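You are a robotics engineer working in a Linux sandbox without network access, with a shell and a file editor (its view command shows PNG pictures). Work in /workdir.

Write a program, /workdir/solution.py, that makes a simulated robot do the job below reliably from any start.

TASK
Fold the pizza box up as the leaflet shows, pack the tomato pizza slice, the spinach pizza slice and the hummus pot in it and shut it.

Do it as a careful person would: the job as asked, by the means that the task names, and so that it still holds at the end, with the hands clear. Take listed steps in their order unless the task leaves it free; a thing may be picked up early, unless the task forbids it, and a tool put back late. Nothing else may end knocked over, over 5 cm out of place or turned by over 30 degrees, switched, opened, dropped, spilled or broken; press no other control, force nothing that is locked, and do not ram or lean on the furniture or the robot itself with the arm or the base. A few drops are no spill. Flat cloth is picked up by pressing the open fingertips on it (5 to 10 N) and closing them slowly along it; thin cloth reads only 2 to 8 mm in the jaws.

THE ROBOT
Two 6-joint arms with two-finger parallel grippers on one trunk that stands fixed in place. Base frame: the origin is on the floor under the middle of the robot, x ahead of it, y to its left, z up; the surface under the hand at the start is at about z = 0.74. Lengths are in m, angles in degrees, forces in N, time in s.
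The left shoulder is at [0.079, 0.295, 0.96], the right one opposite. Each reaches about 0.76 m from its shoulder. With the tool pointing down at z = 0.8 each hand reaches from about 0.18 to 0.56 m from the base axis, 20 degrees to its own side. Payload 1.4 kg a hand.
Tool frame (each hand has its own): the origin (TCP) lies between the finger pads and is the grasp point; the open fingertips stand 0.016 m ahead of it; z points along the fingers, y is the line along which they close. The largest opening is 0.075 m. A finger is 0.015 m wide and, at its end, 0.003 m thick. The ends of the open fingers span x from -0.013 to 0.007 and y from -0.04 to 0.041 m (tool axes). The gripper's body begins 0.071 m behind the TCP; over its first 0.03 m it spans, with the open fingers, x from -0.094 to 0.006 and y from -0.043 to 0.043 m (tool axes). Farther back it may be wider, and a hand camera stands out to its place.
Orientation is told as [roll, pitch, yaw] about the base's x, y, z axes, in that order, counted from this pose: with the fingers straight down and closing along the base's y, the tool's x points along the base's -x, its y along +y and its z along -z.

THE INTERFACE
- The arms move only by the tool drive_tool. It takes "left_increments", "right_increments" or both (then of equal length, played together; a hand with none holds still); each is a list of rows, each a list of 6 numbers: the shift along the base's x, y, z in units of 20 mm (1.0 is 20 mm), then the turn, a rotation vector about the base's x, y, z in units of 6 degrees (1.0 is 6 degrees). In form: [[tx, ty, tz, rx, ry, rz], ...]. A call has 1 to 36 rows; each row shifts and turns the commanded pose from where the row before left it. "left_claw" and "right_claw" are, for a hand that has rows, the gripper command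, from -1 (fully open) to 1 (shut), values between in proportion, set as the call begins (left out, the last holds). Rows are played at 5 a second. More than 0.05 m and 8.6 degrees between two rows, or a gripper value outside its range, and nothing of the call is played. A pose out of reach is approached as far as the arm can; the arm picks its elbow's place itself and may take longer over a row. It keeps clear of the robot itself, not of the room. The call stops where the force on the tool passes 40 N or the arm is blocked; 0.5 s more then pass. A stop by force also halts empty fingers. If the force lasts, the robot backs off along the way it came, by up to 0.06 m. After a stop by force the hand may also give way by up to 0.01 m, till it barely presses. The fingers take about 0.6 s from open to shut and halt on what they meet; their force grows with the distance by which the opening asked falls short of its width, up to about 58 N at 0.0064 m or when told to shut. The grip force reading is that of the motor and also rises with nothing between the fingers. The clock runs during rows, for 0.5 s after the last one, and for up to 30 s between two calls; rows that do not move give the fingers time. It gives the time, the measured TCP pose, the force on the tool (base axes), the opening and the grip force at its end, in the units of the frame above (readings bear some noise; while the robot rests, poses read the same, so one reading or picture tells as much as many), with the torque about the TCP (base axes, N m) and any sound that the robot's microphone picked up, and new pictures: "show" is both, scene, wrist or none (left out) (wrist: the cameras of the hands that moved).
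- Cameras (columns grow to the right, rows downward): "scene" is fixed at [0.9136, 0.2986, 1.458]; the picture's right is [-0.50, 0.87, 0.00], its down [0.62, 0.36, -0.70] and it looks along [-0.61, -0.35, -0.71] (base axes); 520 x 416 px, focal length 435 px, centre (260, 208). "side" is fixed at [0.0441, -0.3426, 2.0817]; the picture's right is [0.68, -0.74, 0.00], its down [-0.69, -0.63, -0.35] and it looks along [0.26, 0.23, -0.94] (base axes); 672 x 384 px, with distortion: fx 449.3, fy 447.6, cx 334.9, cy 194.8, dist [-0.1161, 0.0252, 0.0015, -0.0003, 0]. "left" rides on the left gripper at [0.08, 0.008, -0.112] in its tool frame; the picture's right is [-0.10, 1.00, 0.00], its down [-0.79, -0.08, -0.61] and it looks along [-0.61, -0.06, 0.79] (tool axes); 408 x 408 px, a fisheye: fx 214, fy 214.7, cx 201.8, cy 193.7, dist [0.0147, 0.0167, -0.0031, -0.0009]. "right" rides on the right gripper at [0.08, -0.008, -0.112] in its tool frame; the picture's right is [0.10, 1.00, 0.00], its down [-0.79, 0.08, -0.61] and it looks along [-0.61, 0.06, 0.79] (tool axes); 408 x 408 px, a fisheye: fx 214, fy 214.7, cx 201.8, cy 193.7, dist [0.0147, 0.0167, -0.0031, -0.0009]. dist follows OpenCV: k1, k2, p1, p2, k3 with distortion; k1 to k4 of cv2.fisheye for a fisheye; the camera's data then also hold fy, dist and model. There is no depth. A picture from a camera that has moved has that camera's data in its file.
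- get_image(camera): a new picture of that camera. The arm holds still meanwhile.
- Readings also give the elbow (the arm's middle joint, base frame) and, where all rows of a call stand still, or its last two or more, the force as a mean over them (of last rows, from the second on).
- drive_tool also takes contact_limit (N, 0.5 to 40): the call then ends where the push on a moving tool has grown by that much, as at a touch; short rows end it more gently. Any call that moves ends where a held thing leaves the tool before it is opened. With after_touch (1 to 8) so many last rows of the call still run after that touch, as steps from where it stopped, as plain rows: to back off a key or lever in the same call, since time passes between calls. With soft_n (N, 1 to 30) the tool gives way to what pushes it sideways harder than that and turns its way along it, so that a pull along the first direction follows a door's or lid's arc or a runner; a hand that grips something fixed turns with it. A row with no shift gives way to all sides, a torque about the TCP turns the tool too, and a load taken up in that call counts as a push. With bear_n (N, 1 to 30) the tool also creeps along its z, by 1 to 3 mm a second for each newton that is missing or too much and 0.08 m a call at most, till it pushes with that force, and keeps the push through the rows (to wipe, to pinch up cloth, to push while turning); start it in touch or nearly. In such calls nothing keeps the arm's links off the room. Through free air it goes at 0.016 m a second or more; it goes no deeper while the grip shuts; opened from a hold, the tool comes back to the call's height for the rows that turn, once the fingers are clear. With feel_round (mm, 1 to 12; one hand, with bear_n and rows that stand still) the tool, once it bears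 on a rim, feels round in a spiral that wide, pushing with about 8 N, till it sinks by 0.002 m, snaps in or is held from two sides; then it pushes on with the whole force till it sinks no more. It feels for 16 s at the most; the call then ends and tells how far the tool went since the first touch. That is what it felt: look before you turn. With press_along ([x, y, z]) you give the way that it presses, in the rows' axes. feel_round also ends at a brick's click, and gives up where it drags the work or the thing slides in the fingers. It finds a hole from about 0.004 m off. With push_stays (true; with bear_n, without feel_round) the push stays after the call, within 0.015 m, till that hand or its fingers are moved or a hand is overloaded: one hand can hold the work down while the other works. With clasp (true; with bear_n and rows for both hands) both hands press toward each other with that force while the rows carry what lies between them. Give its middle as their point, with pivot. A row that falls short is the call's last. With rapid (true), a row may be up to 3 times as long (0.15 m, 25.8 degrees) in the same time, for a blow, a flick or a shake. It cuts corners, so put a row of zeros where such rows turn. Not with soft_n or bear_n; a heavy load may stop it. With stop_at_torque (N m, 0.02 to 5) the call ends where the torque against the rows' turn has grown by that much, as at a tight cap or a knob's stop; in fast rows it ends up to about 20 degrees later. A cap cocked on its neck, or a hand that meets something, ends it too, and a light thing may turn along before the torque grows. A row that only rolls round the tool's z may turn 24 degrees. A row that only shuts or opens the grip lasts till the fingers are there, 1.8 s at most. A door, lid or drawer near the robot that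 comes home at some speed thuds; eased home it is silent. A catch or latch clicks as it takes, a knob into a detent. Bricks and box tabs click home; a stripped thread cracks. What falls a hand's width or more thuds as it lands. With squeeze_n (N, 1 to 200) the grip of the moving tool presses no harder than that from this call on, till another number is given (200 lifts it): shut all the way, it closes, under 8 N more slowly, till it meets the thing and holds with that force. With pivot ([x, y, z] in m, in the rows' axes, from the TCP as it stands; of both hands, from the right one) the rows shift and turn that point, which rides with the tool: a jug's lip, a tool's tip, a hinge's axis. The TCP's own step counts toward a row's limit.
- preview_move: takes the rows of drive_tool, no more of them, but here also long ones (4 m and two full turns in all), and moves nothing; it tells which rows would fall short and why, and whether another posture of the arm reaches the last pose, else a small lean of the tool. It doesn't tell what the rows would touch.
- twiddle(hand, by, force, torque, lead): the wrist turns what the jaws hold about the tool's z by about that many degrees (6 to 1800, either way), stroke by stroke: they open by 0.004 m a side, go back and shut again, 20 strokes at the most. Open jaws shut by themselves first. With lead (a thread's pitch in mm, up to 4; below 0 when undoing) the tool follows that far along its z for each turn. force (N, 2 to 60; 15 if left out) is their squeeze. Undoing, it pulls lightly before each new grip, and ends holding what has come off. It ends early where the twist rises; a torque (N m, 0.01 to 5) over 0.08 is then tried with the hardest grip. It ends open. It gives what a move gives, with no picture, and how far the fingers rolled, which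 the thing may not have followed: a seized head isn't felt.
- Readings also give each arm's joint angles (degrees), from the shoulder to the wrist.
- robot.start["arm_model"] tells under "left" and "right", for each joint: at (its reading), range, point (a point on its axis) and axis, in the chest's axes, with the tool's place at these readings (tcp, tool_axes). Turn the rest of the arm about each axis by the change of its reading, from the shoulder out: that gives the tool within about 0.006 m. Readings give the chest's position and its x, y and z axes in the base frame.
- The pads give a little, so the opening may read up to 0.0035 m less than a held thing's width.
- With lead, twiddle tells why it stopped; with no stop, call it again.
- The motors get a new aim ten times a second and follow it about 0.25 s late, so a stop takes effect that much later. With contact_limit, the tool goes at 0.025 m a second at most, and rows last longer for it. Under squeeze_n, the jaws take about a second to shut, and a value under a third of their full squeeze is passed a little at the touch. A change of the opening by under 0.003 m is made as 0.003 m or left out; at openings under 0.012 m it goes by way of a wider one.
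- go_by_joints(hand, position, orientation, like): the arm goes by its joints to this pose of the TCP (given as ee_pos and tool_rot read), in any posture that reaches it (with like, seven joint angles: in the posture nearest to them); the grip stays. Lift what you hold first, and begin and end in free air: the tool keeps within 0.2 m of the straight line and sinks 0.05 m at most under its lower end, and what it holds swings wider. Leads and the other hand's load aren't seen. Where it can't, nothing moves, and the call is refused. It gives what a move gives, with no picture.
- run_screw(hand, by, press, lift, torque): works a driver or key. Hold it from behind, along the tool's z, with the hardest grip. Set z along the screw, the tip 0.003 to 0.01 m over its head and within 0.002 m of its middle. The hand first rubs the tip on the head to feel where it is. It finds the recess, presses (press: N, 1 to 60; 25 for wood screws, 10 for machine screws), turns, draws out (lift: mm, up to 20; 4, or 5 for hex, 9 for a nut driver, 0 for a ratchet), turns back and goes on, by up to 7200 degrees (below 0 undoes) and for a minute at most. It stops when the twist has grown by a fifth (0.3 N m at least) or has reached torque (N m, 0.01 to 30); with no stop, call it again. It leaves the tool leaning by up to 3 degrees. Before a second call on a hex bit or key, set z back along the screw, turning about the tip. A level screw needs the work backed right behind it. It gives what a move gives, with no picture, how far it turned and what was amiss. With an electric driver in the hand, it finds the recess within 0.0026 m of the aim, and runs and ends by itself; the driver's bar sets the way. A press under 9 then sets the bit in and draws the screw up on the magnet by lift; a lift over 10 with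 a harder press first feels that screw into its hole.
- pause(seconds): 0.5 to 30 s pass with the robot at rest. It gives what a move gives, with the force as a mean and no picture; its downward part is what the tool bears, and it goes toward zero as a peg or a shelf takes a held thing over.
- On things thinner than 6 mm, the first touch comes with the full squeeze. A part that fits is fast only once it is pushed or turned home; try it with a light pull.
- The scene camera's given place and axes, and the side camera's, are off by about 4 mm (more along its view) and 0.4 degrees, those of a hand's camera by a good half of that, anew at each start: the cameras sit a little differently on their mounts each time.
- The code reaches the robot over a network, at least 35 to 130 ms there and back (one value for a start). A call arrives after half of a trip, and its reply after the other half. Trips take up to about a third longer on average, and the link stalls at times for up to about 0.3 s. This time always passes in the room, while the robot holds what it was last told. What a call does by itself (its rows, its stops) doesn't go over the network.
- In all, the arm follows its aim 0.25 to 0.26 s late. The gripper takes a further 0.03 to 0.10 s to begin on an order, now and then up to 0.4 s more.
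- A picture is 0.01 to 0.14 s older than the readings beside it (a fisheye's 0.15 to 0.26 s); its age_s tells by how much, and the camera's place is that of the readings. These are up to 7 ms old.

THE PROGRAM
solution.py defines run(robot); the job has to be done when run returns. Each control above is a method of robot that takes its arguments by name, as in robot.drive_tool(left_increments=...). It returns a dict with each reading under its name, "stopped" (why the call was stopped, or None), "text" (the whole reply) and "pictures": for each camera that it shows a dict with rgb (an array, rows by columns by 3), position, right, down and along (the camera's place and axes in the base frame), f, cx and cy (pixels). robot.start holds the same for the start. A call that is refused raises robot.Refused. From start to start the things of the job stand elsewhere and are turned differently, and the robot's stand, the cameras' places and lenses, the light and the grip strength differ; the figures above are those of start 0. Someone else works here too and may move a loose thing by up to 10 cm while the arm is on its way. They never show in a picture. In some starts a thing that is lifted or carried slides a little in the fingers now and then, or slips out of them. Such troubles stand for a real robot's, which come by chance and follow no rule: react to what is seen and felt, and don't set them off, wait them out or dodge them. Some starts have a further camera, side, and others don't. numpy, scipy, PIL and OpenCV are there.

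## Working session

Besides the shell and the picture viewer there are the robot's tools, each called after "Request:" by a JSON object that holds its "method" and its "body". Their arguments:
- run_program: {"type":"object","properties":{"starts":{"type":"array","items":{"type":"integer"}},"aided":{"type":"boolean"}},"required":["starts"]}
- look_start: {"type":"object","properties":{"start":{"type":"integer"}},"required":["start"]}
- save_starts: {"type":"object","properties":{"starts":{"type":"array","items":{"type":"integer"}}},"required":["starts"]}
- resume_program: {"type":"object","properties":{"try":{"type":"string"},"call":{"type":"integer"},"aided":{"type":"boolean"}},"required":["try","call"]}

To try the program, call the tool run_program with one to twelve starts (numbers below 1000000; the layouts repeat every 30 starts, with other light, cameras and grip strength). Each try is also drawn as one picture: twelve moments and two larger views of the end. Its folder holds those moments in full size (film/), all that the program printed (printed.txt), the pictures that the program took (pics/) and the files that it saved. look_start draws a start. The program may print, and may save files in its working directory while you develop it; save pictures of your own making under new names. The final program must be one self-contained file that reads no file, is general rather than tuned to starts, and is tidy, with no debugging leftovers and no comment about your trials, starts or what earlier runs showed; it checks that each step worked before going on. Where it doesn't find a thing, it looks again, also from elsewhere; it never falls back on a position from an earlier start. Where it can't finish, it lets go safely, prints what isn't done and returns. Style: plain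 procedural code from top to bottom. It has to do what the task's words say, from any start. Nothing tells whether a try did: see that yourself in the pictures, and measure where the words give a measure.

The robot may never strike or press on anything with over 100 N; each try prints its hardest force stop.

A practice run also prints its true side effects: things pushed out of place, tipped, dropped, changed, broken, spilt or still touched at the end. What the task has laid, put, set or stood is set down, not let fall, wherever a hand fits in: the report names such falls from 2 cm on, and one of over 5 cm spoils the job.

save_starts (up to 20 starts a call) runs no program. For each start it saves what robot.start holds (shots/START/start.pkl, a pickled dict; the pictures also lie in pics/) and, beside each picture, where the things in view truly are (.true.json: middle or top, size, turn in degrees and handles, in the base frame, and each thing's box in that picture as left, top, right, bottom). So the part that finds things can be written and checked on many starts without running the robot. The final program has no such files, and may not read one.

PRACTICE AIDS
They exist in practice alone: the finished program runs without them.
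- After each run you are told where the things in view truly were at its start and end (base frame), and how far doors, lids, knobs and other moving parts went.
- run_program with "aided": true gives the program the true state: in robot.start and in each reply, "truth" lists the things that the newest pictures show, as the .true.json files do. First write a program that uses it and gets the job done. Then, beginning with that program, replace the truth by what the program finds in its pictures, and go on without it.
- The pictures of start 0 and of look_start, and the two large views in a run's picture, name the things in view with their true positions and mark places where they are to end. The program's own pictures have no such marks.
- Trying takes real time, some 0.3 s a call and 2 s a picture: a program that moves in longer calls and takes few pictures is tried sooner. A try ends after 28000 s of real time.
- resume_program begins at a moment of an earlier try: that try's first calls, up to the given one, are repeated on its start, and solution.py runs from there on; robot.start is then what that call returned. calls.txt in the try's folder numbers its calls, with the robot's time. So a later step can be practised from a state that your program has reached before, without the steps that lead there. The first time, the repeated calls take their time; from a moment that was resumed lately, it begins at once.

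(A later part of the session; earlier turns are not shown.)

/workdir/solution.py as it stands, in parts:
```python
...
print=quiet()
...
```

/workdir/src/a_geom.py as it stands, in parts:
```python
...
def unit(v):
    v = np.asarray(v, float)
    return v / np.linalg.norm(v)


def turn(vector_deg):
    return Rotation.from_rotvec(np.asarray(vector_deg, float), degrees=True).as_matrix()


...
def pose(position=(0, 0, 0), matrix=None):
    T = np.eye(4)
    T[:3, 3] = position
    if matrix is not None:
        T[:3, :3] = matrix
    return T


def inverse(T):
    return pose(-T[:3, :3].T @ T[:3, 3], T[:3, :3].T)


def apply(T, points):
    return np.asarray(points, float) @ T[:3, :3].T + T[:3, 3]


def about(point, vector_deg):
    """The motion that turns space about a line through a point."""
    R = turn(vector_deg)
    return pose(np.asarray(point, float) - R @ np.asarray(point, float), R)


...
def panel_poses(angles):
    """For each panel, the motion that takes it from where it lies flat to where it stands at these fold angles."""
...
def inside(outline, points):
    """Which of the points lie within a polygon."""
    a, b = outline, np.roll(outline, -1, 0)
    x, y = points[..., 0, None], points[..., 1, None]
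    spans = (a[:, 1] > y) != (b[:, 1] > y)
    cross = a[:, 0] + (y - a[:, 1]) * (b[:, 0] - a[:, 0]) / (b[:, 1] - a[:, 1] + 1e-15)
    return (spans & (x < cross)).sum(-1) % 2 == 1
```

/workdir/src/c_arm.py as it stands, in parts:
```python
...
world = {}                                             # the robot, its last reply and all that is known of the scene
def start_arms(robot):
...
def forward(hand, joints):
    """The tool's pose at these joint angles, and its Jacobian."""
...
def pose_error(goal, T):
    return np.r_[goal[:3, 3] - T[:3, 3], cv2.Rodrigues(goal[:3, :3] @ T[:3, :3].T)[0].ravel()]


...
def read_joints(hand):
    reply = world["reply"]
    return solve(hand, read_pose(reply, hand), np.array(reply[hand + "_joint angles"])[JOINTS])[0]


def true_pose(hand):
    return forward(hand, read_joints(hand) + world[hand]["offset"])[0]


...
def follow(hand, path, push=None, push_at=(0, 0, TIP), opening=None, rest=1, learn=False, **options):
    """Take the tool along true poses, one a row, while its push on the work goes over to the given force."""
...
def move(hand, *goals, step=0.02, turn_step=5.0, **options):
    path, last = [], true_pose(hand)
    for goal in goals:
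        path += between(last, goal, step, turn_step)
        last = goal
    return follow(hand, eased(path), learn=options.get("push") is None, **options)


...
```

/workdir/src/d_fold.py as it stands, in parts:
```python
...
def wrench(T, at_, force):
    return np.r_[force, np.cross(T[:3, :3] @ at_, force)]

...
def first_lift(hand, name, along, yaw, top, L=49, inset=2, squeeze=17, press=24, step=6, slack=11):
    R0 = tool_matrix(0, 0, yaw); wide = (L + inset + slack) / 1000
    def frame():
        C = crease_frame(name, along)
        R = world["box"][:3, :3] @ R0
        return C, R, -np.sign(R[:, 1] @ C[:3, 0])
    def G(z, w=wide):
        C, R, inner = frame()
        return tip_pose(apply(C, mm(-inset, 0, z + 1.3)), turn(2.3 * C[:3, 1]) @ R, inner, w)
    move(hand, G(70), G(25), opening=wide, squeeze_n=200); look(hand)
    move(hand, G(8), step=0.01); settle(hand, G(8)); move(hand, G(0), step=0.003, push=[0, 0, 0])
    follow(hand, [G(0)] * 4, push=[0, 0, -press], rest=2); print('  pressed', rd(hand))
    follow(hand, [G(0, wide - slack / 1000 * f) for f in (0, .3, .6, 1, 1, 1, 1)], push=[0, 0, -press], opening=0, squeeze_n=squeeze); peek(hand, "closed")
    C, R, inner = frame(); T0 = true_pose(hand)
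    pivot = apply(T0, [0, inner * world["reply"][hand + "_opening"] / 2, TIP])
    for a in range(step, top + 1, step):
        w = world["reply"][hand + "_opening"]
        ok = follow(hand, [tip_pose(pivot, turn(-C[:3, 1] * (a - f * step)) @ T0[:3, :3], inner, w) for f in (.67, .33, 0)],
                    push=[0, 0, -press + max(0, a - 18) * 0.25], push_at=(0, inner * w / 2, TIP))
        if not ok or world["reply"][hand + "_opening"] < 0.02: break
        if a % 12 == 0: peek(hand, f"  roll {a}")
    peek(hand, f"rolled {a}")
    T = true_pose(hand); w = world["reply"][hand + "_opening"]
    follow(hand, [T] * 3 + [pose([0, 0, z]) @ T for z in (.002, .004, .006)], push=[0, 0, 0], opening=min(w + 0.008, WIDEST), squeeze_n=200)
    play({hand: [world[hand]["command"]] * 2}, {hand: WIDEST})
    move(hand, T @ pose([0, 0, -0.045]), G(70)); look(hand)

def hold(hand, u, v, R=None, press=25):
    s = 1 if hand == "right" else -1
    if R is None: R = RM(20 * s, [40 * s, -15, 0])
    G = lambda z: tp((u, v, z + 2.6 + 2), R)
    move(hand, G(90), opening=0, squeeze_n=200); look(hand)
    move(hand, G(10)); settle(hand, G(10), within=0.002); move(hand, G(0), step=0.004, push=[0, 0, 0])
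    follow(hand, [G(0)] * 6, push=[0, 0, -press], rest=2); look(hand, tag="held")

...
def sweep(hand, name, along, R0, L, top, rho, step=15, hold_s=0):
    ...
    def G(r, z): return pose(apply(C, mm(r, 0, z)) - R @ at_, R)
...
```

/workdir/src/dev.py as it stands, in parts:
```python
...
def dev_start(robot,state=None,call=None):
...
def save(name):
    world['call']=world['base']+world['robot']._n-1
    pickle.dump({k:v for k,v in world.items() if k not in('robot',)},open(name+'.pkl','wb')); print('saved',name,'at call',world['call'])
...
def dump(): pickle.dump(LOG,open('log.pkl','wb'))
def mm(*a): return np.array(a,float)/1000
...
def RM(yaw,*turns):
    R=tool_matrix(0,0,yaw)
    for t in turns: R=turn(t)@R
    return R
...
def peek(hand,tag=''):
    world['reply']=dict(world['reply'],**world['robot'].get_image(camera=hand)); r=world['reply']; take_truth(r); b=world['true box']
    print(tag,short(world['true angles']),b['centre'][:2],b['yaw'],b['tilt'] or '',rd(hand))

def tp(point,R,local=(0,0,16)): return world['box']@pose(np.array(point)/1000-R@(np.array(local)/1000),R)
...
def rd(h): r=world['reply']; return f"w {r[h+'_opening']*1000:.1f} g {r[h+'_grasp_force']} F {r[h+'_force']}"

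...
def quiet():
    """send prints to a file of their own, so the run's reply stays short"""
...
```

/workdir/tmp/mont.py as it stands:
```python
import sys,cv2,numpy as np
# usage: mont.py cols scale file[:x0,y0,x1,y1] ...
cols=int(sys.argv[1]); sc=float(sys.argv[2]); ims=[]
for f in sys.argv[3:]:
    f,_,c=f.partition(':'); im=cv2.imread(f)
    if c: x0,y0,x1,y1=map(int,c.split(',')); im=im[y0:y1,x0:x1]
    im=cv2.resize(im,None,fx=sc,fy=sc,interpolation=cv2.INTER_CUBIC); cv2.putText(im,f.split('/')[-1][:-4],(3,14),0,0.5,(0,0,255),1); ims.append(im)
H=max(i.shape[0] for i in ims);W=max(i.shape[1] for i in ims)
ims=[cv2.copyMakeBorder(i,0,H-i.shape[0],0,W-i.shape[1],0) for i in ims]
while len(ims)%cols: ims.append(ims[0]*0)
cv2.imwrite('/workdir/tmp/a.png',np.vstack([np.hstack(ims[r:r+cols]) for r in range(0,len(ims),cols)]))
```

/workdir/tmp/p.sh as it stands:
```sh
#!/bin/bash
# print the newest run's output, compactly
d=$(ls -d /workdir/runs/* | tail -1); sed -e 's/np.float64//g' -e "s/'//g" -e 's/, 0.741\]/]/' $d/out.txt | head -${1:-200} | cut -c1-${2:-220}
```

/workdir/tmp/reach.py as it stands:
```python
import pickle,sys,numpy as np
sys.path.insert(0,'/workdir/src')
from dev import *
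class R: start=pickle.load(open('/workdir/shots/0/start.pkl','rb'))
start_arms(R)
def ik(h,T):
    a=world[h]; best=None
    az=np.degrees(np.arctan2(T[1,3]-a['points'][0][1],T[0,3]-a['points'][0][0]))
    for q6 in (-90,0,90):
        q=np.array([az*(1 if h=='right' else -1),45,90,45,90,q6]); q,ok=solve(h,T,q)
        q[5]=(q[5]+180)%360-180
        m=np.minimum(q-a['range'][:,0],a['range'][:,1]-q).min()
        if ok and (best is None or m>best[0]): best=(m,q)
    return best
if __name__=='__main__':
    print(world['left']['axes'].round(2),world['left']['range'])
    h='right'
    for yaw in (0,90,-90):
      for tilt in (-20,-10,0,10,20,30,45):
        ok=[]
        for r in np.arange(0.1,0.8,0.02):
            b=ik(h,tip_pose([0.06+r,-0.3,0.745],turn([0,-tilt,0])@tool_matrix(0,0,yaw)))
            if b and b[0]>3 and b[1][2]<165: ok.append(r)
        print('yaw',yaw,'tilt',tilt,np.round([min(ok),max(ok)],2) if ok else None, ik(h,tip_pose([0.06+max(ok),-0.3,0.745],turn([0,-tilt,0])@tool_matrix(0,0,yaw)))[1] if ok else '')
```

```bash
cd /workdir; cat > tmp/blk.py <<'EOF'
import sys; sys.path.insert(0,'/workdir/tmp')
from reach import *
def off(h,T,F,at=(0,0,TIP)):
    m,q=ik(h,T); J=forward(h,q)[1]; w=np.r_[F,np.cross(T[:3,:3]@at,F)]
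    dq=np.degrees(J.T@w/STIFFNESS); C=forward(h,q+dq)[0]; e=pose_error(C,T)
    print('  dq',dq.round(1),'tau',(J.T@w).round(1),'dx',(e[:3]*1000).round(0),np.linalg.norm(e[:3]*1000).round(0),'rot',np.degrees(np.linalg.norm(e[3:])).round(1))
world['box']=pose([0.388,-0.124,0.74],turn([0,0,5]))
print('ok hold'); off('left',tp((0,45,3),RM(-90,[-35,0,0])),[0,0,-25])
print('blocked hold'); off('left',tp((0,45,3),RM(-20,[-40,-15,0])),[0,0,-25])
for a in (30,36,42): print('roll',a); off('right',tp((89,0,3),RM(90,[0,-a,0]),(0,22,16)),[0,0,-25],(0,.022,.016))
EOF
python3 tmp/blk.py; grep -n "" runs/024_start28/calls.txt | sed -n 54,58p
```

```text
ok hold
  dq [ 0.   8.5  5.1 12.4  5.6  0. ] tau [ 0.  11.9  7.1  2.2  1.   0. ] dx [-78.  99. -88.] 154.0 rot 26.6
blocked hold
  dq [ 0.   8.5  5.2 18.5  7.8 -3.2] tau [ 0.  11.8  7.2  3.2  1.4 -0.6] dx [ -96.  116. -102.] 182.0 rot 32.6
roll 30
  dq [ 0.   7.7  4.5 11.  -9.3  3.2] tau [ 0.  10.7  6.3  1.9 -1.6  0.6] dx [-105.  -37.  -87.] 141.0 rot 24.7
roll 36
  dq [ 0.   7.7  4.6 13.8 -9.9  3.7] tau [ 0.  10.7  6.4  2.4 -1.7  0.6] dx [-113.  -43.  -93.] 152.0 rot 27.3
roll 42
  dq [  0.    7.6   4.6  16.3 -10.3   4.2] tau [ 0.  10.7  6.4  2.9 -1.8  0.7] dx [-118.  -49.  -99.] 162.0 rot 29.6
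54:54 85.7 s drive_tool
55:55 87.7 s drive_tool
56:56 90.8 s drive_tool
57:57 90.9 s get_image
58:58 94.1 s drive_tool
```

```bash
cd /workdir; python3 - <<'EOF'
s=open('src/d_fold.py').read()
s=s.replace('''    follow(hand, [G(0)] * 4, push=[0, 0, -press], rest=2); print('  pressed', rd(hand))
    follow(hand, [G(0, wide - slack / 1000 * f) for f in (0, .3, .6, 1, 1, 1, 1)], push=[0, 0, -press], opening=0, squeeze_n=squeeze); peek(hand, "closed")
''','''    follow(hand, [G(0)] * 3, push=[0, 0, -12]); print('  pressed', rd(hand))
    follow(hand, [G(0, wide - slack / 1000 * f) for f in (0, .25, .5, .75, 1, 1, 1)], push=[0, 0, -12], opening=0, squeeze_n=9); peek(hand, "closed")
    T = true_pose(hand)
    follow(hand, [T] * 4, push=[0, 0, -press]); follow(hand, [T] * 2, push=[0, 0, -press], opening=0, squeeze_n=squeeze); peek(hand, "gripped")
''')
s=s.replace('''    follow(hand, [G(0)] * 6, push=[0, 0, -press], rest=2)''','''    J = forward(hand, read_joints(hand))[1]; give = J @ (J.T @ wrench(G(0), mm(0, 0, 16), [0, 0, -1]) / STIFFNESS)
    press = min(press, 0.14 / np.linalg.norm(give[:3]), np.radians(25) / np.linalg.norm(give[3:])); print('press', press)
    follow(hand, [G(0)] * 6, push=[0, 0, -press], rest=2)''')
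s=s.replace("R = RM(20 * s, [40 * s, -15, 0])","R = RM(15 * s, [33 * s, -10, 0])")
open('src/d_fold.py','w').write(s)
EOF
cat > solution.py <<'EOF'
import sys; sys.path.insert(0,'/workdir/src')
from d_fold import *
print=quiet()
def run(robot):
    dev_start(robot,'/workdir/runs/024_start28/a.pkl')
    first_lift('right','near side',0,90,42); save('b')
    move('right',tp((0,-100,120),RM(90,[15,0,0])))
    hold('left',0,45); save('c')
    sweep('right','far side',-25,RM(90,[15,0,0]),49,156,33); save('d')
    dump()
EOF
```

```text
(no output)
```

Request:
{"method": "resume_program", "body": {"try": "024_start28", "call": 26, "aided": true}}

```text
start 28: the program ran to its end; ended at 136 s after 68 calls; force stops 0; side effects: pz box is still touched; picture: runs/025_start28/film.png
truly, at the start (base frame, m): pizza box middle [0.387, -0.124, 0.741], turned -176.0 degrees; tomato pizza slice middle [0.326, 0.181, 0.748], turned -153.0 degrees; pizza box inside top [0.387, -0.126, 0.743], turned -176.0 degrees; spinach pizza slice middle [0.573, 0.091, 0.748], turned 11.0 degrees; hummus pot middle [0.711, 0.115, 0.75], turned -168.0 degrees; pizza box right side middle [0.271, -0.133, 0.741], turned to 0.0 degrees (shut 90.0, open 0.0); burner body middle [0.463, 0.58, 0.788], turned -90.0 degrees; pizza box right front ear middle [0.263, -0.026, 0.741], turned to -0.0 degrees (shut 90.0, open 0.0); small flame crown middle [0.298, 0.412, 0.75], turned -90.0 degrees; pizza box front wall middle [0.379, -0.018, 0.741], turned to -0.0 degrees (shut 90.0, open 0.0); pizza box wall top middle [0.377, 0.01, 0.741], turned to -0.0 degrees (shut 90.0, open 0.0); pizza box right back ear middle [0.28, -0.238, 0.741], turned to 0.0 degrees (shut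 90.0, open 0.0); pizza box back wall middle [0.395, -0.23, 0.741], turned to -0.0 degrees (shut 90.0, open 0.0); pizza box inner wall middle [0.375, 0.037, 0.741], turned to 0.0 degrees (shut 90.0, open 0.0); enamel ring middle [0.408, 0.377, 0.747], turned -90.0 degrees; small enamel disc middle [0.298, 0.34, 0.747], turned -90.0 degrees
truly, at the end (base frame, m): pizza box middle [0.384, -0.124, 0.741], turned -175.0 degrees; tomato pizza slice middle [0.326, 0.181, 0.748], turned -153.0 degrees; pizza box inside top [0.384, -0.126, 0.743], turned -175.0 degrees; spinach pizza slice middle [0.573, 0.091, 0.748], turned 11.0 degrees; hummus pot middle [0.711, 0.115, 0.75], turned -168.0 degrees; pizza box front wall middle [0.375, -0.018, 0.742], turned to 0.1 degrees (shut 90.0, open 0.0); pizza box wall top middle [0.372, 0.01, 0.742], turned to -0.0 degrees (shut 90.0, open 0.0); pizza box left side middle [0.499, -0.114, 0.748], turned to 16.0 degrees (shut 90.0, open 0.0); pizza box inner wall middle [0.37, 0.037, 0.742], turned to -0.0 degrees (shut 90.0, open 0.0); pizza box right side middle [0.269, -0.134, 0.748], turned to 15.9 degrees (shut 90.0, open 0.0); pizza box left front ear middle [0.489, -0.007, 0.748], turned to -0.0 degrees (shut 90.0, open 0.0); pizza box right front ear middle [0.26, -0.027, 0.748], turned to 0.0 degrees (shut 90.0, open 0.0); pizza box left back ear middle [0.507, -0.219, 0.748], turned to 0.1 degrees (shut 90.0, open 0.0); pizza box back wall middle [0.393, -0.23, 0.741], turned to 0.0 degrees (shut 90.0, open 0.0); pizza box right back ear middle [0.278, -0.239, 0.748], turned to 0.0 degrees (shut 90.0, open 0.0); pizza box left lid wing middle [0.507, -0.324, 0.742], turned to 0.0 degrees (shut 90.0, open 0.0)
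truly, parts that move: pizza box right side turns from 90 (shut) to 0 (open) degrees: 0 at the start, 0 to 41.6 on the way, 15.9 at the end; pizza box right front ear turns from 90 (shut) to 0 (open) degrees: -0 at the start, -0 to -0 on the way, 0 at the end; pizza box front wall turns from 90 (shut) to 0 (open) degrees: -0 at the start, -0 to 0.1 on the way, 0.1 at the end; pizza box wall top turns from 90 (shut) to 0 (open) degrees: -0 at the start, -0 to -0 on the way, -0 at the end; pizza box right back ear turns from 90 (shut) to 0 (open) degrees: 0 at the start, 0 to 0.1 on the way, 0 at the end; pizza box back wall turns from 90 (shut) to 0 (open) degrees: -0 at the start, -0 to 0.1 on the way, 0 at the end; pizza box inner wall turns from 90 (shut) to 0 (open) degrees: 0 at the start, 0 to 0 on the way, -0 at the end; pizza box left side turns from 90 (shut) to 0 (open) degrees: 0 at the start, 0 to 42.4 on the way, 16 at the end
```

```bash
cd /workdir; tmp/p.sh 80 200
```

```text
look  right 94 / 110 corr [4.1 2.9 2.5] tips [[-87.5, 0.8, 28.1], [-149.5, 0.8, 25.9]] {fs: 16} [0.385, -0.124] -175.0 0 F [-0.7, 0.1, 2.8] g 0.1
  pressed w 61.8 g 0.1 F [-2.5, -2.4, 13.4]
closed {fs: 16} [0.384, -0.124] -175.0  w 48.4 g 9.2 F [-5.7, -1.6, 14.3]
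gripped {fs: 16} [0.384, -0.124] -175.0  w 48.4 g 15.7 F [-0.5, 1.4, 18.7]
  roll 12 {ns: 13, fs: 16} [0.384, -0.124] -175.0  w 47.8 g 13.7 F [-3.7, 0.7, 26.0]
  roll 24 {ns: 24, fs: 16} [0.384, -0.124] -175.0  w 44.9 g 16.3 F [-4.9, -1.0, 24.0]
  roll 36 {ns: 36, fs: 16} [0.384, -0.124] -175.0  w 44.1 g 16.2 F [-5.7, -1.2, 22.7]
rolled 42 {ns: 42, fs: 16} [0.384, -0.124] -175.0  w 44.1 g 16.5 F [-6.6, -1.2, 21.7]
look  right 113 / 142 corr [-0.3 -0.7  1.1] tips [[-81.4, -0.5, 75.1], [-156.4, -0.8, 72.2]] {ns: 16, fs: 16} [0.384, -0.124] -175.0 0 F [5.8, 2.7, -0.5] g 0.0
saved b at call 53
look  left 260 / 275 corr [ 3.4  9.7 -4.8] tips [[4.7, 56.6, 90.2], [4.7, 56.6, 90.2]] {ns: 16, fs: 16} [0.384, -0.124] -175.0 0 F [-6.2, 6.5, 0.5] g 42.7
press 20.24502961592848
look held left 216 / 228 corr [ 4.2 -3.7  5.4] tips [[1.5, 44.8, 6.3], [1.5, 44.8, 6.3]] {ns: 16, fs: 16} [0.384, -0.124] -175.0 0 F [-0.4, 1.1, 20.6] g 43.0
saved c at call 60
look  right 108 / 125 corr [-1.5 -2.3 -0.4] tips [[143.9, -20.3, 41.8], [68.8, -20.2, 42.8]] {ns: 16, fs: 16} [0.384, -0.124] -175.0 0 F [-1.9, -1.4, 6.0] g 0.1
sweep 30 err [ -8.8  -4.2 -23.8] F [-0.8  0.1 -4.6] {ns: 16, fs: 16} [0.384, -0.124] -175.0  w 74.5 g 0.1 F [9.5, -1.3, 7.4]
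sweep 44 err [24.   6.8  3.9] F [-0.   0.5 -5.3] {ns: 16, fs: 16} [0.384, -0.124] -175.0  w 74.8 g 0.0 F [-1.5, -3.0, 3.1]
sweep 58 err [7.4 4.3 9.8] F [-0.1  0.8 -3.5] {ns: 16, fs: 16} [0.384, -0.124] -175.0  w 74.8 g 0.0 F [7.7, -0.6, 1.8]
sweep 72 err [ 5.   5.4 12.2] F [-0.7  1.1 -0.7] {ns: 16, fs: 16} [0.384, -0.124] -175.0  w 74.8 g 0.0 F [10.0, 0.0, -2.4]
sweep 86 err [ 8.3 -1.8  8.4] F [-0.8  0.7  0.9] {ns: 16, fs: 16} [0.384, -0.124] -175.0  w 75.1 g 0.0 F [8.0, 1.5, -2.6]
sweep 100 err [20.1  1.  11.9] F [-1.9  0.5  1.9] {ns: 16, fs: 16} [0.384, -0.124] -175.0  w 75.1 g 0.0 F [8.0, 1.4, -2.4]
sweep 114 err [16.9  1.4  6.8] F [-1.1  0.3  1.2] {ns: 16, fs: 16} [0.384, -0.124] -175.0  w 75.1 g 0.0 F [6.9, 1.1, -2.1]
sweep 128 err [ 9.2 -0.3  5.4] F [-0.5  0.1  0.6] {ns: 16, fs: 16} [0.384, -0.124] -175.0  w 75.1 g 0.0 F [7.3, 2.2, -1.5]
sweep 142 err [1.1 0.  3.5] F [0.  0.1 0.1] {ns: 16, fs: 16} [0.384, -0.124] -175.0  w 75.1 g 0.1 F [6.7, 0.5, -1.5]
sweep 156 err [-5.6 -0.3  3.2] F [0.2 0.  0.6] {ns: 16, fs: 16} [0.384, -0.124] -175.0  w 75.1 g 0.0 F [1.8, -1.9, 3.0]
sweep 156 err [-4.8 -0.4  2.4] F [-0.6 -0.   1.9] {ns: 16, fs: 16} [0.384, -0.124] -175.0  w 75.1 g 0.0 F [4.7, 0.4, -1.7]
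look swept right 90 / 127 corr [ 0.7  0.7 -0.5] tips [[107.8, -17.1, 89.2], [32.7, -17.6, 89.7]] {ns: 16, fs: 16} [0.384, -0.124] -175.0 0 F [0.0, -0.2, -4.3] g 0.1
saved d at call 94
```

```bash
cd /workdir; ls runs/025_start28/film runs/025_start28/pics | grep png | tr '\n' ' '; python3 tmp/mont.py 3 1.3 runs/025_start28/film/09*.png:120,0,440,300 runs/025_start28/pics/063_right.png runs/025_start28/pics/060_left.png
```

```text
00_0s.png 01_12s.png 02_23s.png 03_33s.png 04_45s.png 05_57s.png 06_74s.png 07_89s.png 08_101s.png 09_113s.png 10_128s.png 11_136s.png 034_right.png 036_right.png 045_right.png 049_right.png 052_right.png 056_right.png 060_right.png 062_right.png 067_right.png 072_left.png 077_left.png 081_right.png 091_right.png 093_right.png 095_right.png 097_right.png 100_right.png 102_right.png 104_right.png 106_right.png 109_right.png 111_right.png 113_right.png 117_right.png [ WARN:0@0.011] global loadsave.cpp:275 findDecoder imread_('runs/025_start28/film/09*.png'): can't open/read file: check file path/integrity
Traceback (most recent call last):
  File "/workdir/tmp/mont.py", line 6, in <module>
    if c: x0,y0,x1,y1=map(int,c.split(',')); im=im[y0:y1,x0:x1]
                                                ~~^^^^^^^^^^^^^
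TypeError: 'NoneType' object is not subscriptable
```

View /workdir/tmp/a.png

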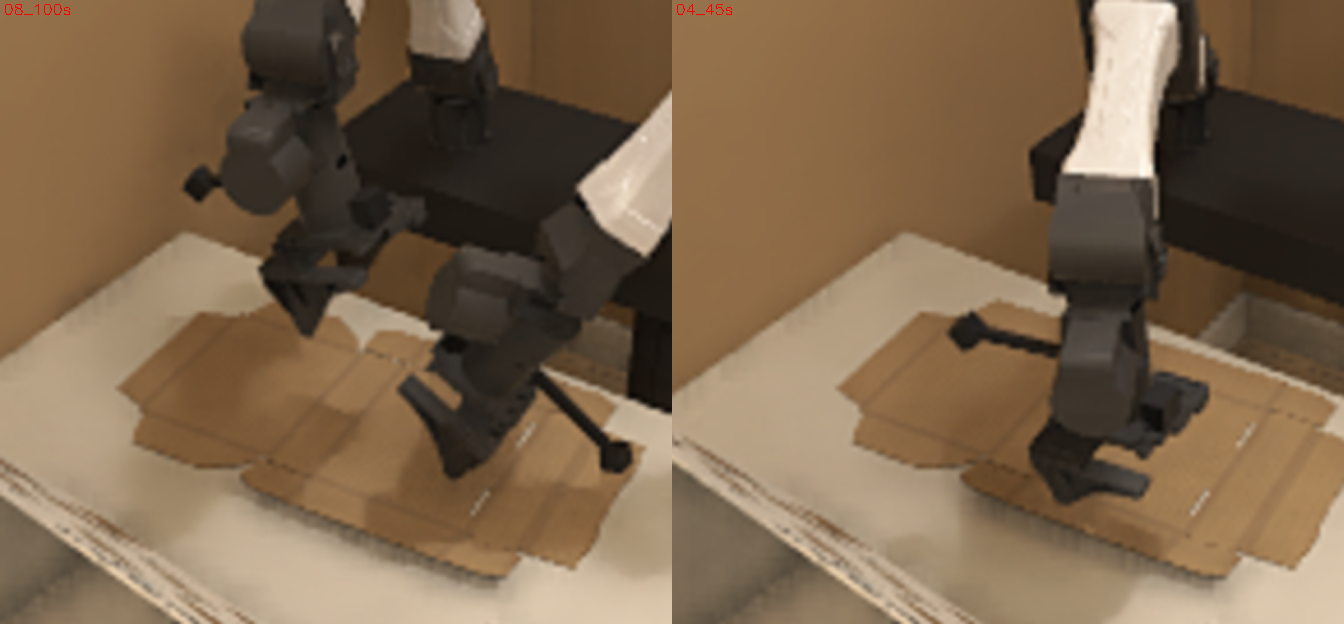

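```bash
cd /workdir; python3 tmp/mont.py 3 1.3 runs/025_start28/film/09_113s.png:120,0,440,300 runs/025_start28/pics/081_right.png runs/025_start28/pics/077_left.png
```

```text
(no output)
```

View /workdir/tmp/a.png

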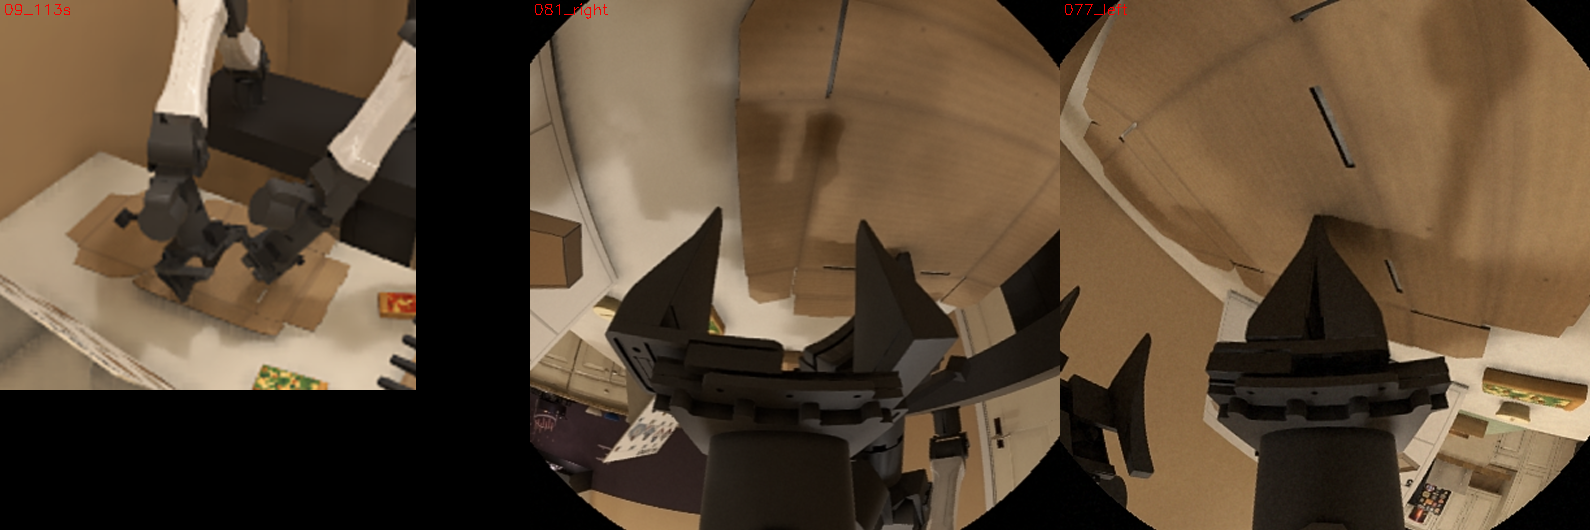

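```bash
cd /workdir; cat > tmp/shape.py <<'EOF'
import sys,pickle; sys.path.insert(0,'/workdir/src')
from dev import *
log=pickle.load(open('runs/025_start28/log.pkl','rb'))
L=[l for l in log if l['hand']=='right'][-2]; v=L['view']; pic=v['picture']; M=v['mount']
def ray(px):
    p=cv2.fisheye.undistortPoints(np.array([[px]],float),np.array([[pic['f'],0,pic['cx']],[0,pic['fy'],pic['cy']],[0,0,1]]),np.array(pic['dist'][:4]))[0,0]
    return M[:3,:3]@[*p,1]
for n,px in dict(tip=(146,160),f1=(128,176),f2=(92,205),corner=(60,252),base=(140,262),rail=(96,281),rail2=(285,290),cyl=(137,338),cyl2=(248,338),ctip=(257,170),c2=(327,245)).items():
    d=ray(px); o=M[:3,3]
    for x in (6,-14) if n.startswith('cyl') else (6,):
        print(n,x,((o+d*(x/1000-o[0])/d[0])*1000).round(0))
print(L['reply']['right_opening'])
for k in range(6): 
    class R: start=pickle.load(open('/workdir/shots/0/start.pkl','rb'))
    start_arms(R); a=world['right']; print(k,(apply(inverse(a['tool']),a['points'][k])*1000).round(0),(a['tool'][:3,:3].T@a['axes'][k]).round(2))
EOF
python3 tmp/shape.py; python3 tmp/mont.py 2 2.2 runs/025_start28/pics/077_left.png:0,180,140,408 start0/pics/000_scene.png:180,0,520,228
```

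```text
tip 6 [  6. -39.  18.]
f1 6 [  6. -46.  -4.]
f2 6 [  6. -58. -33.]
corner 6 [  6. -62. -65.]
base 6 [  6. -25. -64.]
rail 6 [  6. -40. -76.]
rail2 6 [  6.  35. -75.]
cyl 6 [  6. -21. -95.]
cyl -14 [-14. -24. -91.]
cyl2 6 [  6.  16. -94.]
cyl2 -14 [-14.  23. -89.]
ctip 6 [ 6. 41. 17.]
c2 6 [  6.  66. -51.]
0.0751
0 [ 204. -234.   63.] [ 0.01  0.01 -1.  ]
1 [ 190. -220.   22.] [0.68 0.73 0.01]
2 [ 142. -171. -232.] [0.68 0.73 0.01]
3 [ -43.    1. -240.] [0.68 0.73 0.01]
4 [ -73.   27. -166.] [ 0.73 -0.68 -0.  ]
5 [ -44.   -0. -131.] [-0.  0.  1.]
```

View /workdir/tmp/a.png

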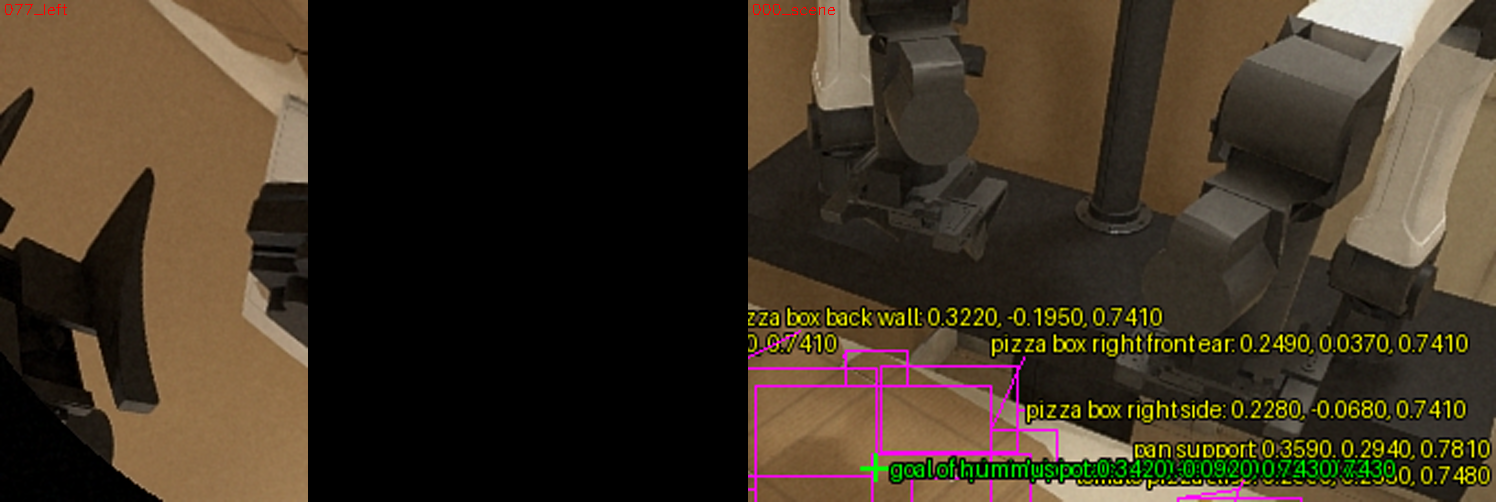

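```bash
cd /workdir; cat > tmp/coll.py <<'EOF'
import sys; sys.path.insert(0,'/workdir/tmp')
from reach import *
from scipy.spatial import cKDTree
def boxpts(x,y,z,n=6):
    g=np.stack(np.meshgrid(*[np.linspace(a,b,max(2,int(abs(b-a)/n)+1)) for a,b in (x,y,z)]),-1).reshape(-1,3); return g
def cyl(a,b,r,n=8):
    a,b=np.array(a,float),np.array(b,float); d=unit(b-a); e=unit(np.cross(d,[.3,.5,.8])); f=np.cross(d,e)
    return np.array([a+(b-a)*t+rr*(e*np.cos(p)+f*np.sin(p)) for t in np.linspace(0,1,int(np.linalg.norm(b-a)/n)+2) for rr in ((r,r/2) if t in(0,1) else (r,)) for p in np.linspace(0,6.28,int(r*6.28/n)+3)])
Z=[16,-4,-33,-55,-70]; XM=[-8,-20,-45,-94,-94]; TH=[3,8,20,28,28]
FIN=np.array([(x,t*(1 if x>-30 else .55),z) for z in np.arange(16,-71,-4.) for x in np.linspace(6.5,np.interp(-z,-np.array(Z),XM),10) for t in (0,np.interp(-z,-np.array(Z),TH))])
BODY=np.vstack([boxpts((-94,6),(-43,43),(-71,-101),8),cyl((-44,0,-101),(-44,0,-200),31),cyl((-14,0,-125),(80,0,-112),5),boxpts((68,92),(-20,20),(-100,-124),8)])
def handpts(w): return np.vstack([FIN+[0,w/2,0],(FIN+[0,w/2,0])*[1,-1,1],BODY])
def cloud(h,T,w,arm=True):
    P=apply(T,handpts(w)/1000)*1000
    if not arm: return P
    r=ik(h,T)
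    if r is None: return None
    a=world[h]; M=np.eye(4); pts=[]; ax=[]
    for p,x,ang in zip(a['points'],a['axes'],r[1]-a['at']):
        pts.append(apply(M,p)*1000); ax.append(M[:3,:3]@x); M=M@about(p,x*ang)
    c=apply(T,mm(-44,0,-166))*1000; d=unit(pts[4]-c)
    return np.vstack([P,cyl(c+d*25,c+d*78,33),cyl(pts[3]-ax[3]*40,pts[3]+ax[3]*40,38),cyl(pts[3],c+d*50,33),cyl(pts[2],pts[3],33,12),cyl(pts[1],pts[2],35,15)])
def gap(A,B): return -1 if A is None or B is None else cKDTree(A).query(B)[0].min().round(0)
def boxcloud(angles,names=None):
    out=[]
    for n,T in panel_poses(angles).items():
        if names and n not in names: continue
        o=PANELS[n][3]; g=boxpts((o[:,0].min()*1000,o[:,0].max()*1000),(o[:,1].min()*1000,o[:,1].max()*1000),(0,2.6),3)
        g=g[inside(o,g[:,:2]/1000*0.9999)]; out.append(apply(world['box']@T,g/1000)*1000)
    return np.vstack(out)
def margin(h,T):
    r=ik(h,T)
    return -99 if r is None else int(min(r[0],170-r[1][2]))
if __name__=='__main__':
    world['box']=pose([0.388,-0.124,0.74],turn([0,0,5]))
    for ln,L,v in (('used',RM(-15,[-33,-10,0]),45),('y0l35',RM(0,[-35,0,0]),50),('y0l40',RM(0,[-40,0,0]),50),('y-20',RM(-20,[-40,-10,0]),50),('y-90',RM(-90,[-35,0,0]),50),('y-90',RM(-90,[-45,0,0]),50)):
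        A=cloud('left',tp((0,v,4),L),0)
        for lean,vp in ((15,-25),(25,-35),(35,-35)):
            R=RM(90,[lean,0,0])
            print(ln,margin('left',tp((0,v,4),L)),lean,vp,[[gap(A,cloud('right',tp((s*u,vp,z),R,(7,-s*37.5,16)),75)) for u,z in((146,80),(146,4),(91,35),(55,12),(100,80))] for s in (1,-1)],[margin('right',tp((u,vp,4),R)) for u in(110,-110)])
EOF
python3 tmp/coll.py | sed 's/np.float64//g'
```

```text
used 70 15 -25 [[(13.0), (2.0), (6.0), (2.0), (13.0)], [(59.0), (23.0), (11.0), (3.0), (41.0)]] [41, 30]
used 70 25 -35 [[(38.0), (19.0), (35.0), (16.0), (41.0)], [(82.0), (43.0), (40.0), (19.0), (60.0)]] [38, 26]
used 70 35 -35 [[(57.0), (35.0), (52.0), (35.0), (58.0)], [(88.0), (62.0), (60.0), (40.0), (74.0)]] [34, 24]
y0l35 62 15 -25 [[(29.0), (11.0), (27.0), (13.0), (33.0)], [(75.0), (48.0), (27.0), (13.0), (57.0)]] [41, 30]
y0l35 62 25 -35 [[(57.0), (40.0), (56.0), (43.0), (60.0)], [(97.0), (64.0), (56.0), (43.0), (83.0)]] [38, 26]
y0l35 62 35 -35 [[(77.0), (62.0), (76.0), (65.0), (80.0)], [(105.0), (79.0), (76.0), (65.0), (89.0)]] [34, 24]
y0l40 58 15 -25 [[(43.0), (19.0), (36.0), (21.0), (46.0)], [(83.0), (53.0), (36.0), (21.0), (66.0)]] [41, 30]
y0l40 58 25 -35 [[(72.0), (49.0), (64.0), (52.0), (74.0)], [(105.0), (70.0), (64.0), (52.0), (92.0)]] [38, 26]
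y0l40 58 35 -35 [[(93.0), (70.0), (80.0), (73.0), (95.0)], [(113.0), (86.0), (80.0), (73.0), (96.0)]] [34, 24]
y-20 63 15 -25 [[(33.0), (12.0), (15.0), (7.0), (37.0)], [(73.0), (30.0), (24.0), (8.0), (54.0)]] [41, 30]
y-20 63 25 -35 [[(60.0), (32.0), (44.0), (29.0), (63.0)], [(97.0), (57.0), (51.0), (32.0), (77.0)]] [38, 26]
y-20 63 35 -35 [[(76.0), (48.0), (64.0), (48.0), (81.0)], [(103.0), (77.0), (70.0), (51.0), (92.0)]] [34, 24]
y-90 65 15 -25 [[(4.0), (13.0), (1.0), (0.0), (2.0)], [(17.0), (13.0), (1.0), (0.0), (8.0)]] [41, 30]
y-90 65 25 -35 [[(24.0), (14.0), (6.0), (2.0), (20.0)], [(35.0), (14.0), (6.0), (2.0), (30.0)]] [38, 26]
y-90 65 35 -35 [[(42.0), (22.0), (24.0), (13.0), (36.0)], [(49.0), (22.0), (24.0), (13.0), (38.0)]] [34, 24]
y-90 58 15 -25 [[(28.0), (17.0), (1.0), (1.0), (25.0)], [(28.0), (17.0), (1.0), (1.0), (25.0)]] [41, 30]
y-90 58 25 -35 [[(52.0), (29.0), (20.0), (10.0), (48.0)], [(52.0), (29.0), (20.0), (10.0), (48.0)]] [38, 26]
y-90 58 35 -35 [[(67.0), (42.0), (39.0), (29.0), (58.0)], [(67.0), (42.0), (39.0), (29.0), (58.0)]] [34, 24]
```

```bash
cd /workdir; sed -i 's/R = RM(15 \* s, \[33 \* s, -10, 0\])/R = RM(0, [35 * s, 0, 0])/' src/d_fold.py
cat > solution.py <<'EOF'
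import sys; sys.path.insert(0,'/workdir/src')
from d_fold import *
print=quiet()
def run(robot):
    dev_start(robot,'/workdir/runs/025_start28/b.pkl')
    move('right',tp((0,-100,120),RM(90,[28,0,0])))
    hold('left',0,50); save('c')
    sweep('right','far side',-35,RM(90,[28,0,0]),49,156,33); save('d')
    sweep('right','near side',-35,RM(90,[28,0,0]),49,156,33,hold_s=30); save('e')
    dump()
EOF
```

```text
(no output)
```

Request:
{"method": "resume_program", "body": {"try": "025_start28", "call": 53, "aided": true}}

```text
start 28: the program ran to its end; ended at 172 s after 50 calls; force stops 0; side effects: pz box is still touched; picture: runs/026_start28/film.png
truly, at the start (base frame, m): pizza box middle [0.387, -0.124, 0.741], turned -176.0 degrees; tomato pizza slice middle [0.326, 0.181, 0.748], turned -153.0 degrees; pizza box inside top [0.387, -0.126, 0.743], turned -176.0 degrees; spinach pizza slice middle [0.573, 0.091, 0.748], turned 11.0 degrees; hummus pot middle [0.711, 0.115, 0.75], turned -168.0 degrees; pizza box right side middle [0.271, -0.133, 0.741], turned to 0.0 degrees (shut 90.0, open 0.0); burner body middle [0.463, 0.58, 0.788], turned -90.0 degrees; pizza box right front ear middle [0.263, -0.026, 0.741], turned to -0.0 degrees (shut 90.0, open 0.0); small flame crown middle [0.298, 0.412, 0.75], turned -90.0 degrees; pizza box front wall middle [0.379, -0.018, 0.741], turned to -0.0 degrees (shut 90.0, open 0.0); pizza box wall top middle [0.377, 0.01, 0.741], turned to -0.0 degrees (shut 90.0, open 0.0); pizza box right back ear middle [0.28, -0.238, 0.741], turned to 0.0 degrees (shut 90.0, open 0.0); pizza box back wall middle [0.395, -0.23, 0.741], turned to -0.0 degrees (shut 90.0, open 0.0); pizza box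 inner wall middle [0.375, 0.037, 0.741], turned to 0.0 degrees (shut 90.0, open 0.0); enamel ring middle [0.408, 0.377, 0.747], turned -90.0 degrees; small enamel disc middle [0.298, 0.34, 0.747], turned -90.0 degrees
truly, at the end (base frame, m): pizza box middle [0.329, -0.105, 0.741], turned 162.0 degrees; tomato pizza slice middle [0.326, 0.181, 0.748], turned -153.0 degrees; pizza box inside top [0.328, -0.107, 0.743], turned 162.0 degrees; spinach pizza slice middle [0.573, 0.091, 0.748], turned 11.0 degrees; hummus pot middle [0.711, 0.115, 0.75], turned -168.0 degrees; pizza box front wall middle [0.362, -0.004, 0.742], turned to 0.0 degrees (shut 90.0, open 0.0); pizza box left side middle [0.429, -0.138, 0.762], turned to 56.1 degrees (shut 90.0, open 0.0); pizza box wall top middle [0.37, 0.022, 0.742], turned to 0.0 degrees (shut 90.0, open 0.0); pizza box left front ear middle [0.465, -0.036, 0.76], turned to -6.2 degrees (shut 90.0, open 0.0); pizza box right side middle [0.219, -0.07, 0.748], turned to 15.9 degrees (shut 90.0, open 0.0); pizza box inner wall middle [0.379, 0.049, 0.742], turned to 0.0 degrees (shut 90.0, open 0.0); pizza box right back ear middle [0.187, -0.17, 0.748], turned to 0.0 degrees (shut 90.0, open 0.0); pizza box back wall middle [0.296, -0.206, 0.741], turned to 0.0 degrees (shut 90.0, open 0.0); pizza box right front ear middle [0.253, 0.033, 0.748], turned to -0.0 degrees (shut 90.0, open 0.0); pizza box left back ear middle [0.396, -0.238, 0.762], turned to 0.1 degrees (shut 90.0, open 0.0); pizza box right lid wing middle [0.163, -0.273, 0.742], turned to 0.0 degrees (shut 90.0, open 0.0)
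truly, parts that move: pizza box right side turns from 90 (shut) to 0 (open) degrees: 0 at the start, 0 to 41.6 on the way, 15.9 at the end; pizza box right front ear turns from 90 (shut) to 0 (open) degrees: -0 at the start, -0 to -0 on the way, -0 at the end; pizza box front wall turns from 90 (shut) to 0 (open) degrees: -0 at the start, -0 to 0.1 on the way, 0 at the end; pizza box wall top turns from 90 (shut) to 0 (open) degrees: -0 at the start, -0 to -0 on the way, 0 at the end; pizza box right back ear turns from 90 (shut) to 0 (open) degrees: 0 at the start, 0 to 0.1 on the way, 0 at the end; pizza box back wall turns from 90 (shut) to 0 (open) degrees: -0 at the start, -0 to 0.1 on the way, 0 at the end; pizza box inner wall turns from 90 (shut) to 0 (open) degrees: 0 at the start, 0 to 0 on the way, 0 at the end; pizza box left side turns from 90 (shut) to 0 (open) degrees: 16 at the start, 16 to 96.6 on the way, 56.1 at the end
```

```bash
cd /workdir; tmp/p.sh 80 200
```

```text
look  left 273 / 286 corr [ 4.   9.7 -5.5] tips [[4.0, 59.1, 91.0], [4.0, 59.1, 91.0]] {ns: 16, fs: 16} [0.384, -0.124] -175.0 0 F [-5.0, 5.0, 1.8] g 43.3
press 22.6342468985191
look held left 211 / 223 corr [ 3.7 -4.4  7.1] tips [[-0.5, 50.7, 4.8], [-0.5, 50.7, 4.8]] {ns: 16, fs: 16} [0.384, -0.124] -175.0 0 F [0.9, 0.5, 21.9] g 42.6
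saved c at call 60
look  right 117 / 138 corr [-0.9 -3.7  0.2] tips [[147.5, -33.5, 33.8], [72.4, -33.0, 33.7]] {ns: 16, fs: 16} [0.384, -0.124] -175.0 0 F [0.2, -0.8, 2.8] g 0.1
sweep 30 err [-1.   0.9  1.7] F [-2.3 -0.   0.5] {ns: 16, fs: 19} [0.384, -0.124] -175.0  w 75.1 g 0.1 F [8.7, -0.6, -2.1]
sweep 44 err [-2.9  0.9  2.2] F [-3.6 -0.1  1.3] {ns: 16, fs: 31} [0.384, -0.124] -175.0  w 75.1 g 0.2 F [11.9, -0.5, -2.6]
sweep 58 err [-4.9  1.2  0.6] F [-4.1 -0.   1.9] {ns: 16, fs: 45} [0.384, -0.124] -175.0  w 75.1 g 0.2 F [11.2, 0.0, -4.2]
sweep 72 err [-3.9  1.4 -2.9] F [-4.2  0.2  1.4] {ns: 16, fs: 62} [0.384, -0.124] -175.0  w 75.1 g 0.2 F [12.1, 0.1, -2.8]
sweep 86 err [-1.4  1.4 -5.1] F [-4.   0.6  0. ] {ns: 16, fs: 79} [0.384, -0.124] -175.0  w 75.1 g 0.1 F [11.2, -2.1, 0.7]
sweep 100 err [ 1.   0.5 -3.1] F [-5.5  0.8 -1.9] {ns: 16, fs: 91, ffe: -15} [0.384, -0.124] -175.0  w 75.1 g 0.0 F [11.4, -0.3, 0.6]
sweep 114 err [-4.7  0.4 -4.1] F [-5.6  1.  -4. ] {ns: 16, fs: 94, ffe: -20} [0.384, -0.124] -175.0  w 75.1 g 0.2 F [11.7, -0.9, 3.0]
sweep 128 err [-10.5  -0.1  -4.7] F [-5.9  1.1 -5.7] {ns: 16, fs: 95, ffe: -22} [0.384, -0.124] -175.0  w 75.1 g 0.3 F [11.4, -1.4, 2.8]
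sweep 142 err [-15.2  -0.7  -6.5] F [-6.1  1.2 -7.3] {ns: 16, fs: 97, ffe: -25} [0.383, -0.124] -175.0  w 75.1 g 0.6 F [10.7, -0.4, 4.5]
stopped: stopped in row 6 (right hand): the arm was blocked (hand on something outside); the commanded pose is now the measured one []
sweep 156 err [-27.3  -0.5  -4.5] F [-7.8  0.7 -6. ] {ns: 16, fs: 89, ffe: -11} [0.381, -0.124] -176.0  w 75.1 g 0.2 F [1.8, 0.9, 0.9]
look swept right 42 / 79 corr [ 0.5  1.1 -0.2] tips [[158.1, 12.1, 88.4], [89.2, -17.5, 91.3]] {ns: 16, fs: 57, ffe: -6} [0.329, -0.105] 162.0 0 F [0.3, 0.9, -3.6] g 0.1
saved d at call 88
stopped: None ["right hand out of reach, approached as far as the arm can: row 13 (row 13: the arm would meet the robots body; short by 0.004 m and 0.0 degrees)"]
stopped: None ["right hand out of reach, approached as far as the arm can: row 1 (row 1: the arm would meet the robots body; short by 0.007 m and 1.0 degrees)"]
look  right 107 / 124 corr [0.4 0.7 3.9] tips [[-68.8, -31.4, 77.0], [-143.9, -33.0, 78.8]] {ns: 16, fs: 57, ffe: -6} [0.329, -0.105] 162.0 0 F [3.3, 0.2, 1.0] g 0.0
stopped: None ["right hand out of reach, approached as far as the arm can: row 1 (row 1: the arm would meet the robots body; short by 0.008 m and 1.0 degrees)"]
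stopped: None ["right hand out of reach, approached as far as the arm can: row 1 (row 1: the arm would meet the robots body; short by 0.006 m and 1.0 degrees)"]
stopped: None ["right hand out of reach, approached as far as the arm can: row 1 (row 1: the arm would meet the robots body; short by 0.006 m and 1.0 degrees)"]
stopped: None ["right hand out of reach, approached as far as the arm can: row 1 (row 1: the arm would meet the robots body; short by 0.006 m and 1.0 degrees)"]
stopped: None ["right hand out of reach, approached as far as the arm can: row 1 (row 1: the arm would meet the robots body; short by 0.005 m and 1.0 degrees)"]
stopped: None ["right hand out of reach, approached as far as the arm can: row 1 (row 1: the arm would meet the robots body; short by 0.008 m and 1.0 degrees)"]
stopped: None ["right hand out of reach, approached as far as the arm can: row 1 (row 1: the arm would meet the robots body; short by 0.009 m and 2.0 degrees)"]
sweep 30 err [ -9.4  -4.3 -65.6] F [  3.9 -22.2 -57.5] {ns: 16, fs: 56, ffe: -6} [0.329, -0.105] 162.0  w 75.1 g 0.1 F [2.2, 0.9, 0.4]
stopped: None ["right hand out of reach, approached as far as the arm can: row 1 (row 1: the arm would meet the robots body; short by 0.041 m and 6.0 degrees)"]
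look swept right 142 / 149 corr [-0.3  0.6  1. ] tips [[-29.9, -26.5, 95.5], [-105.0, -26.1, 95.5]] {ns: 16, fs: 56, ffe: -6} [0.329, -0.105] 162.0 0 F [-4.4, -0.9, -1.0] g 0.0
saved e at call 103
```

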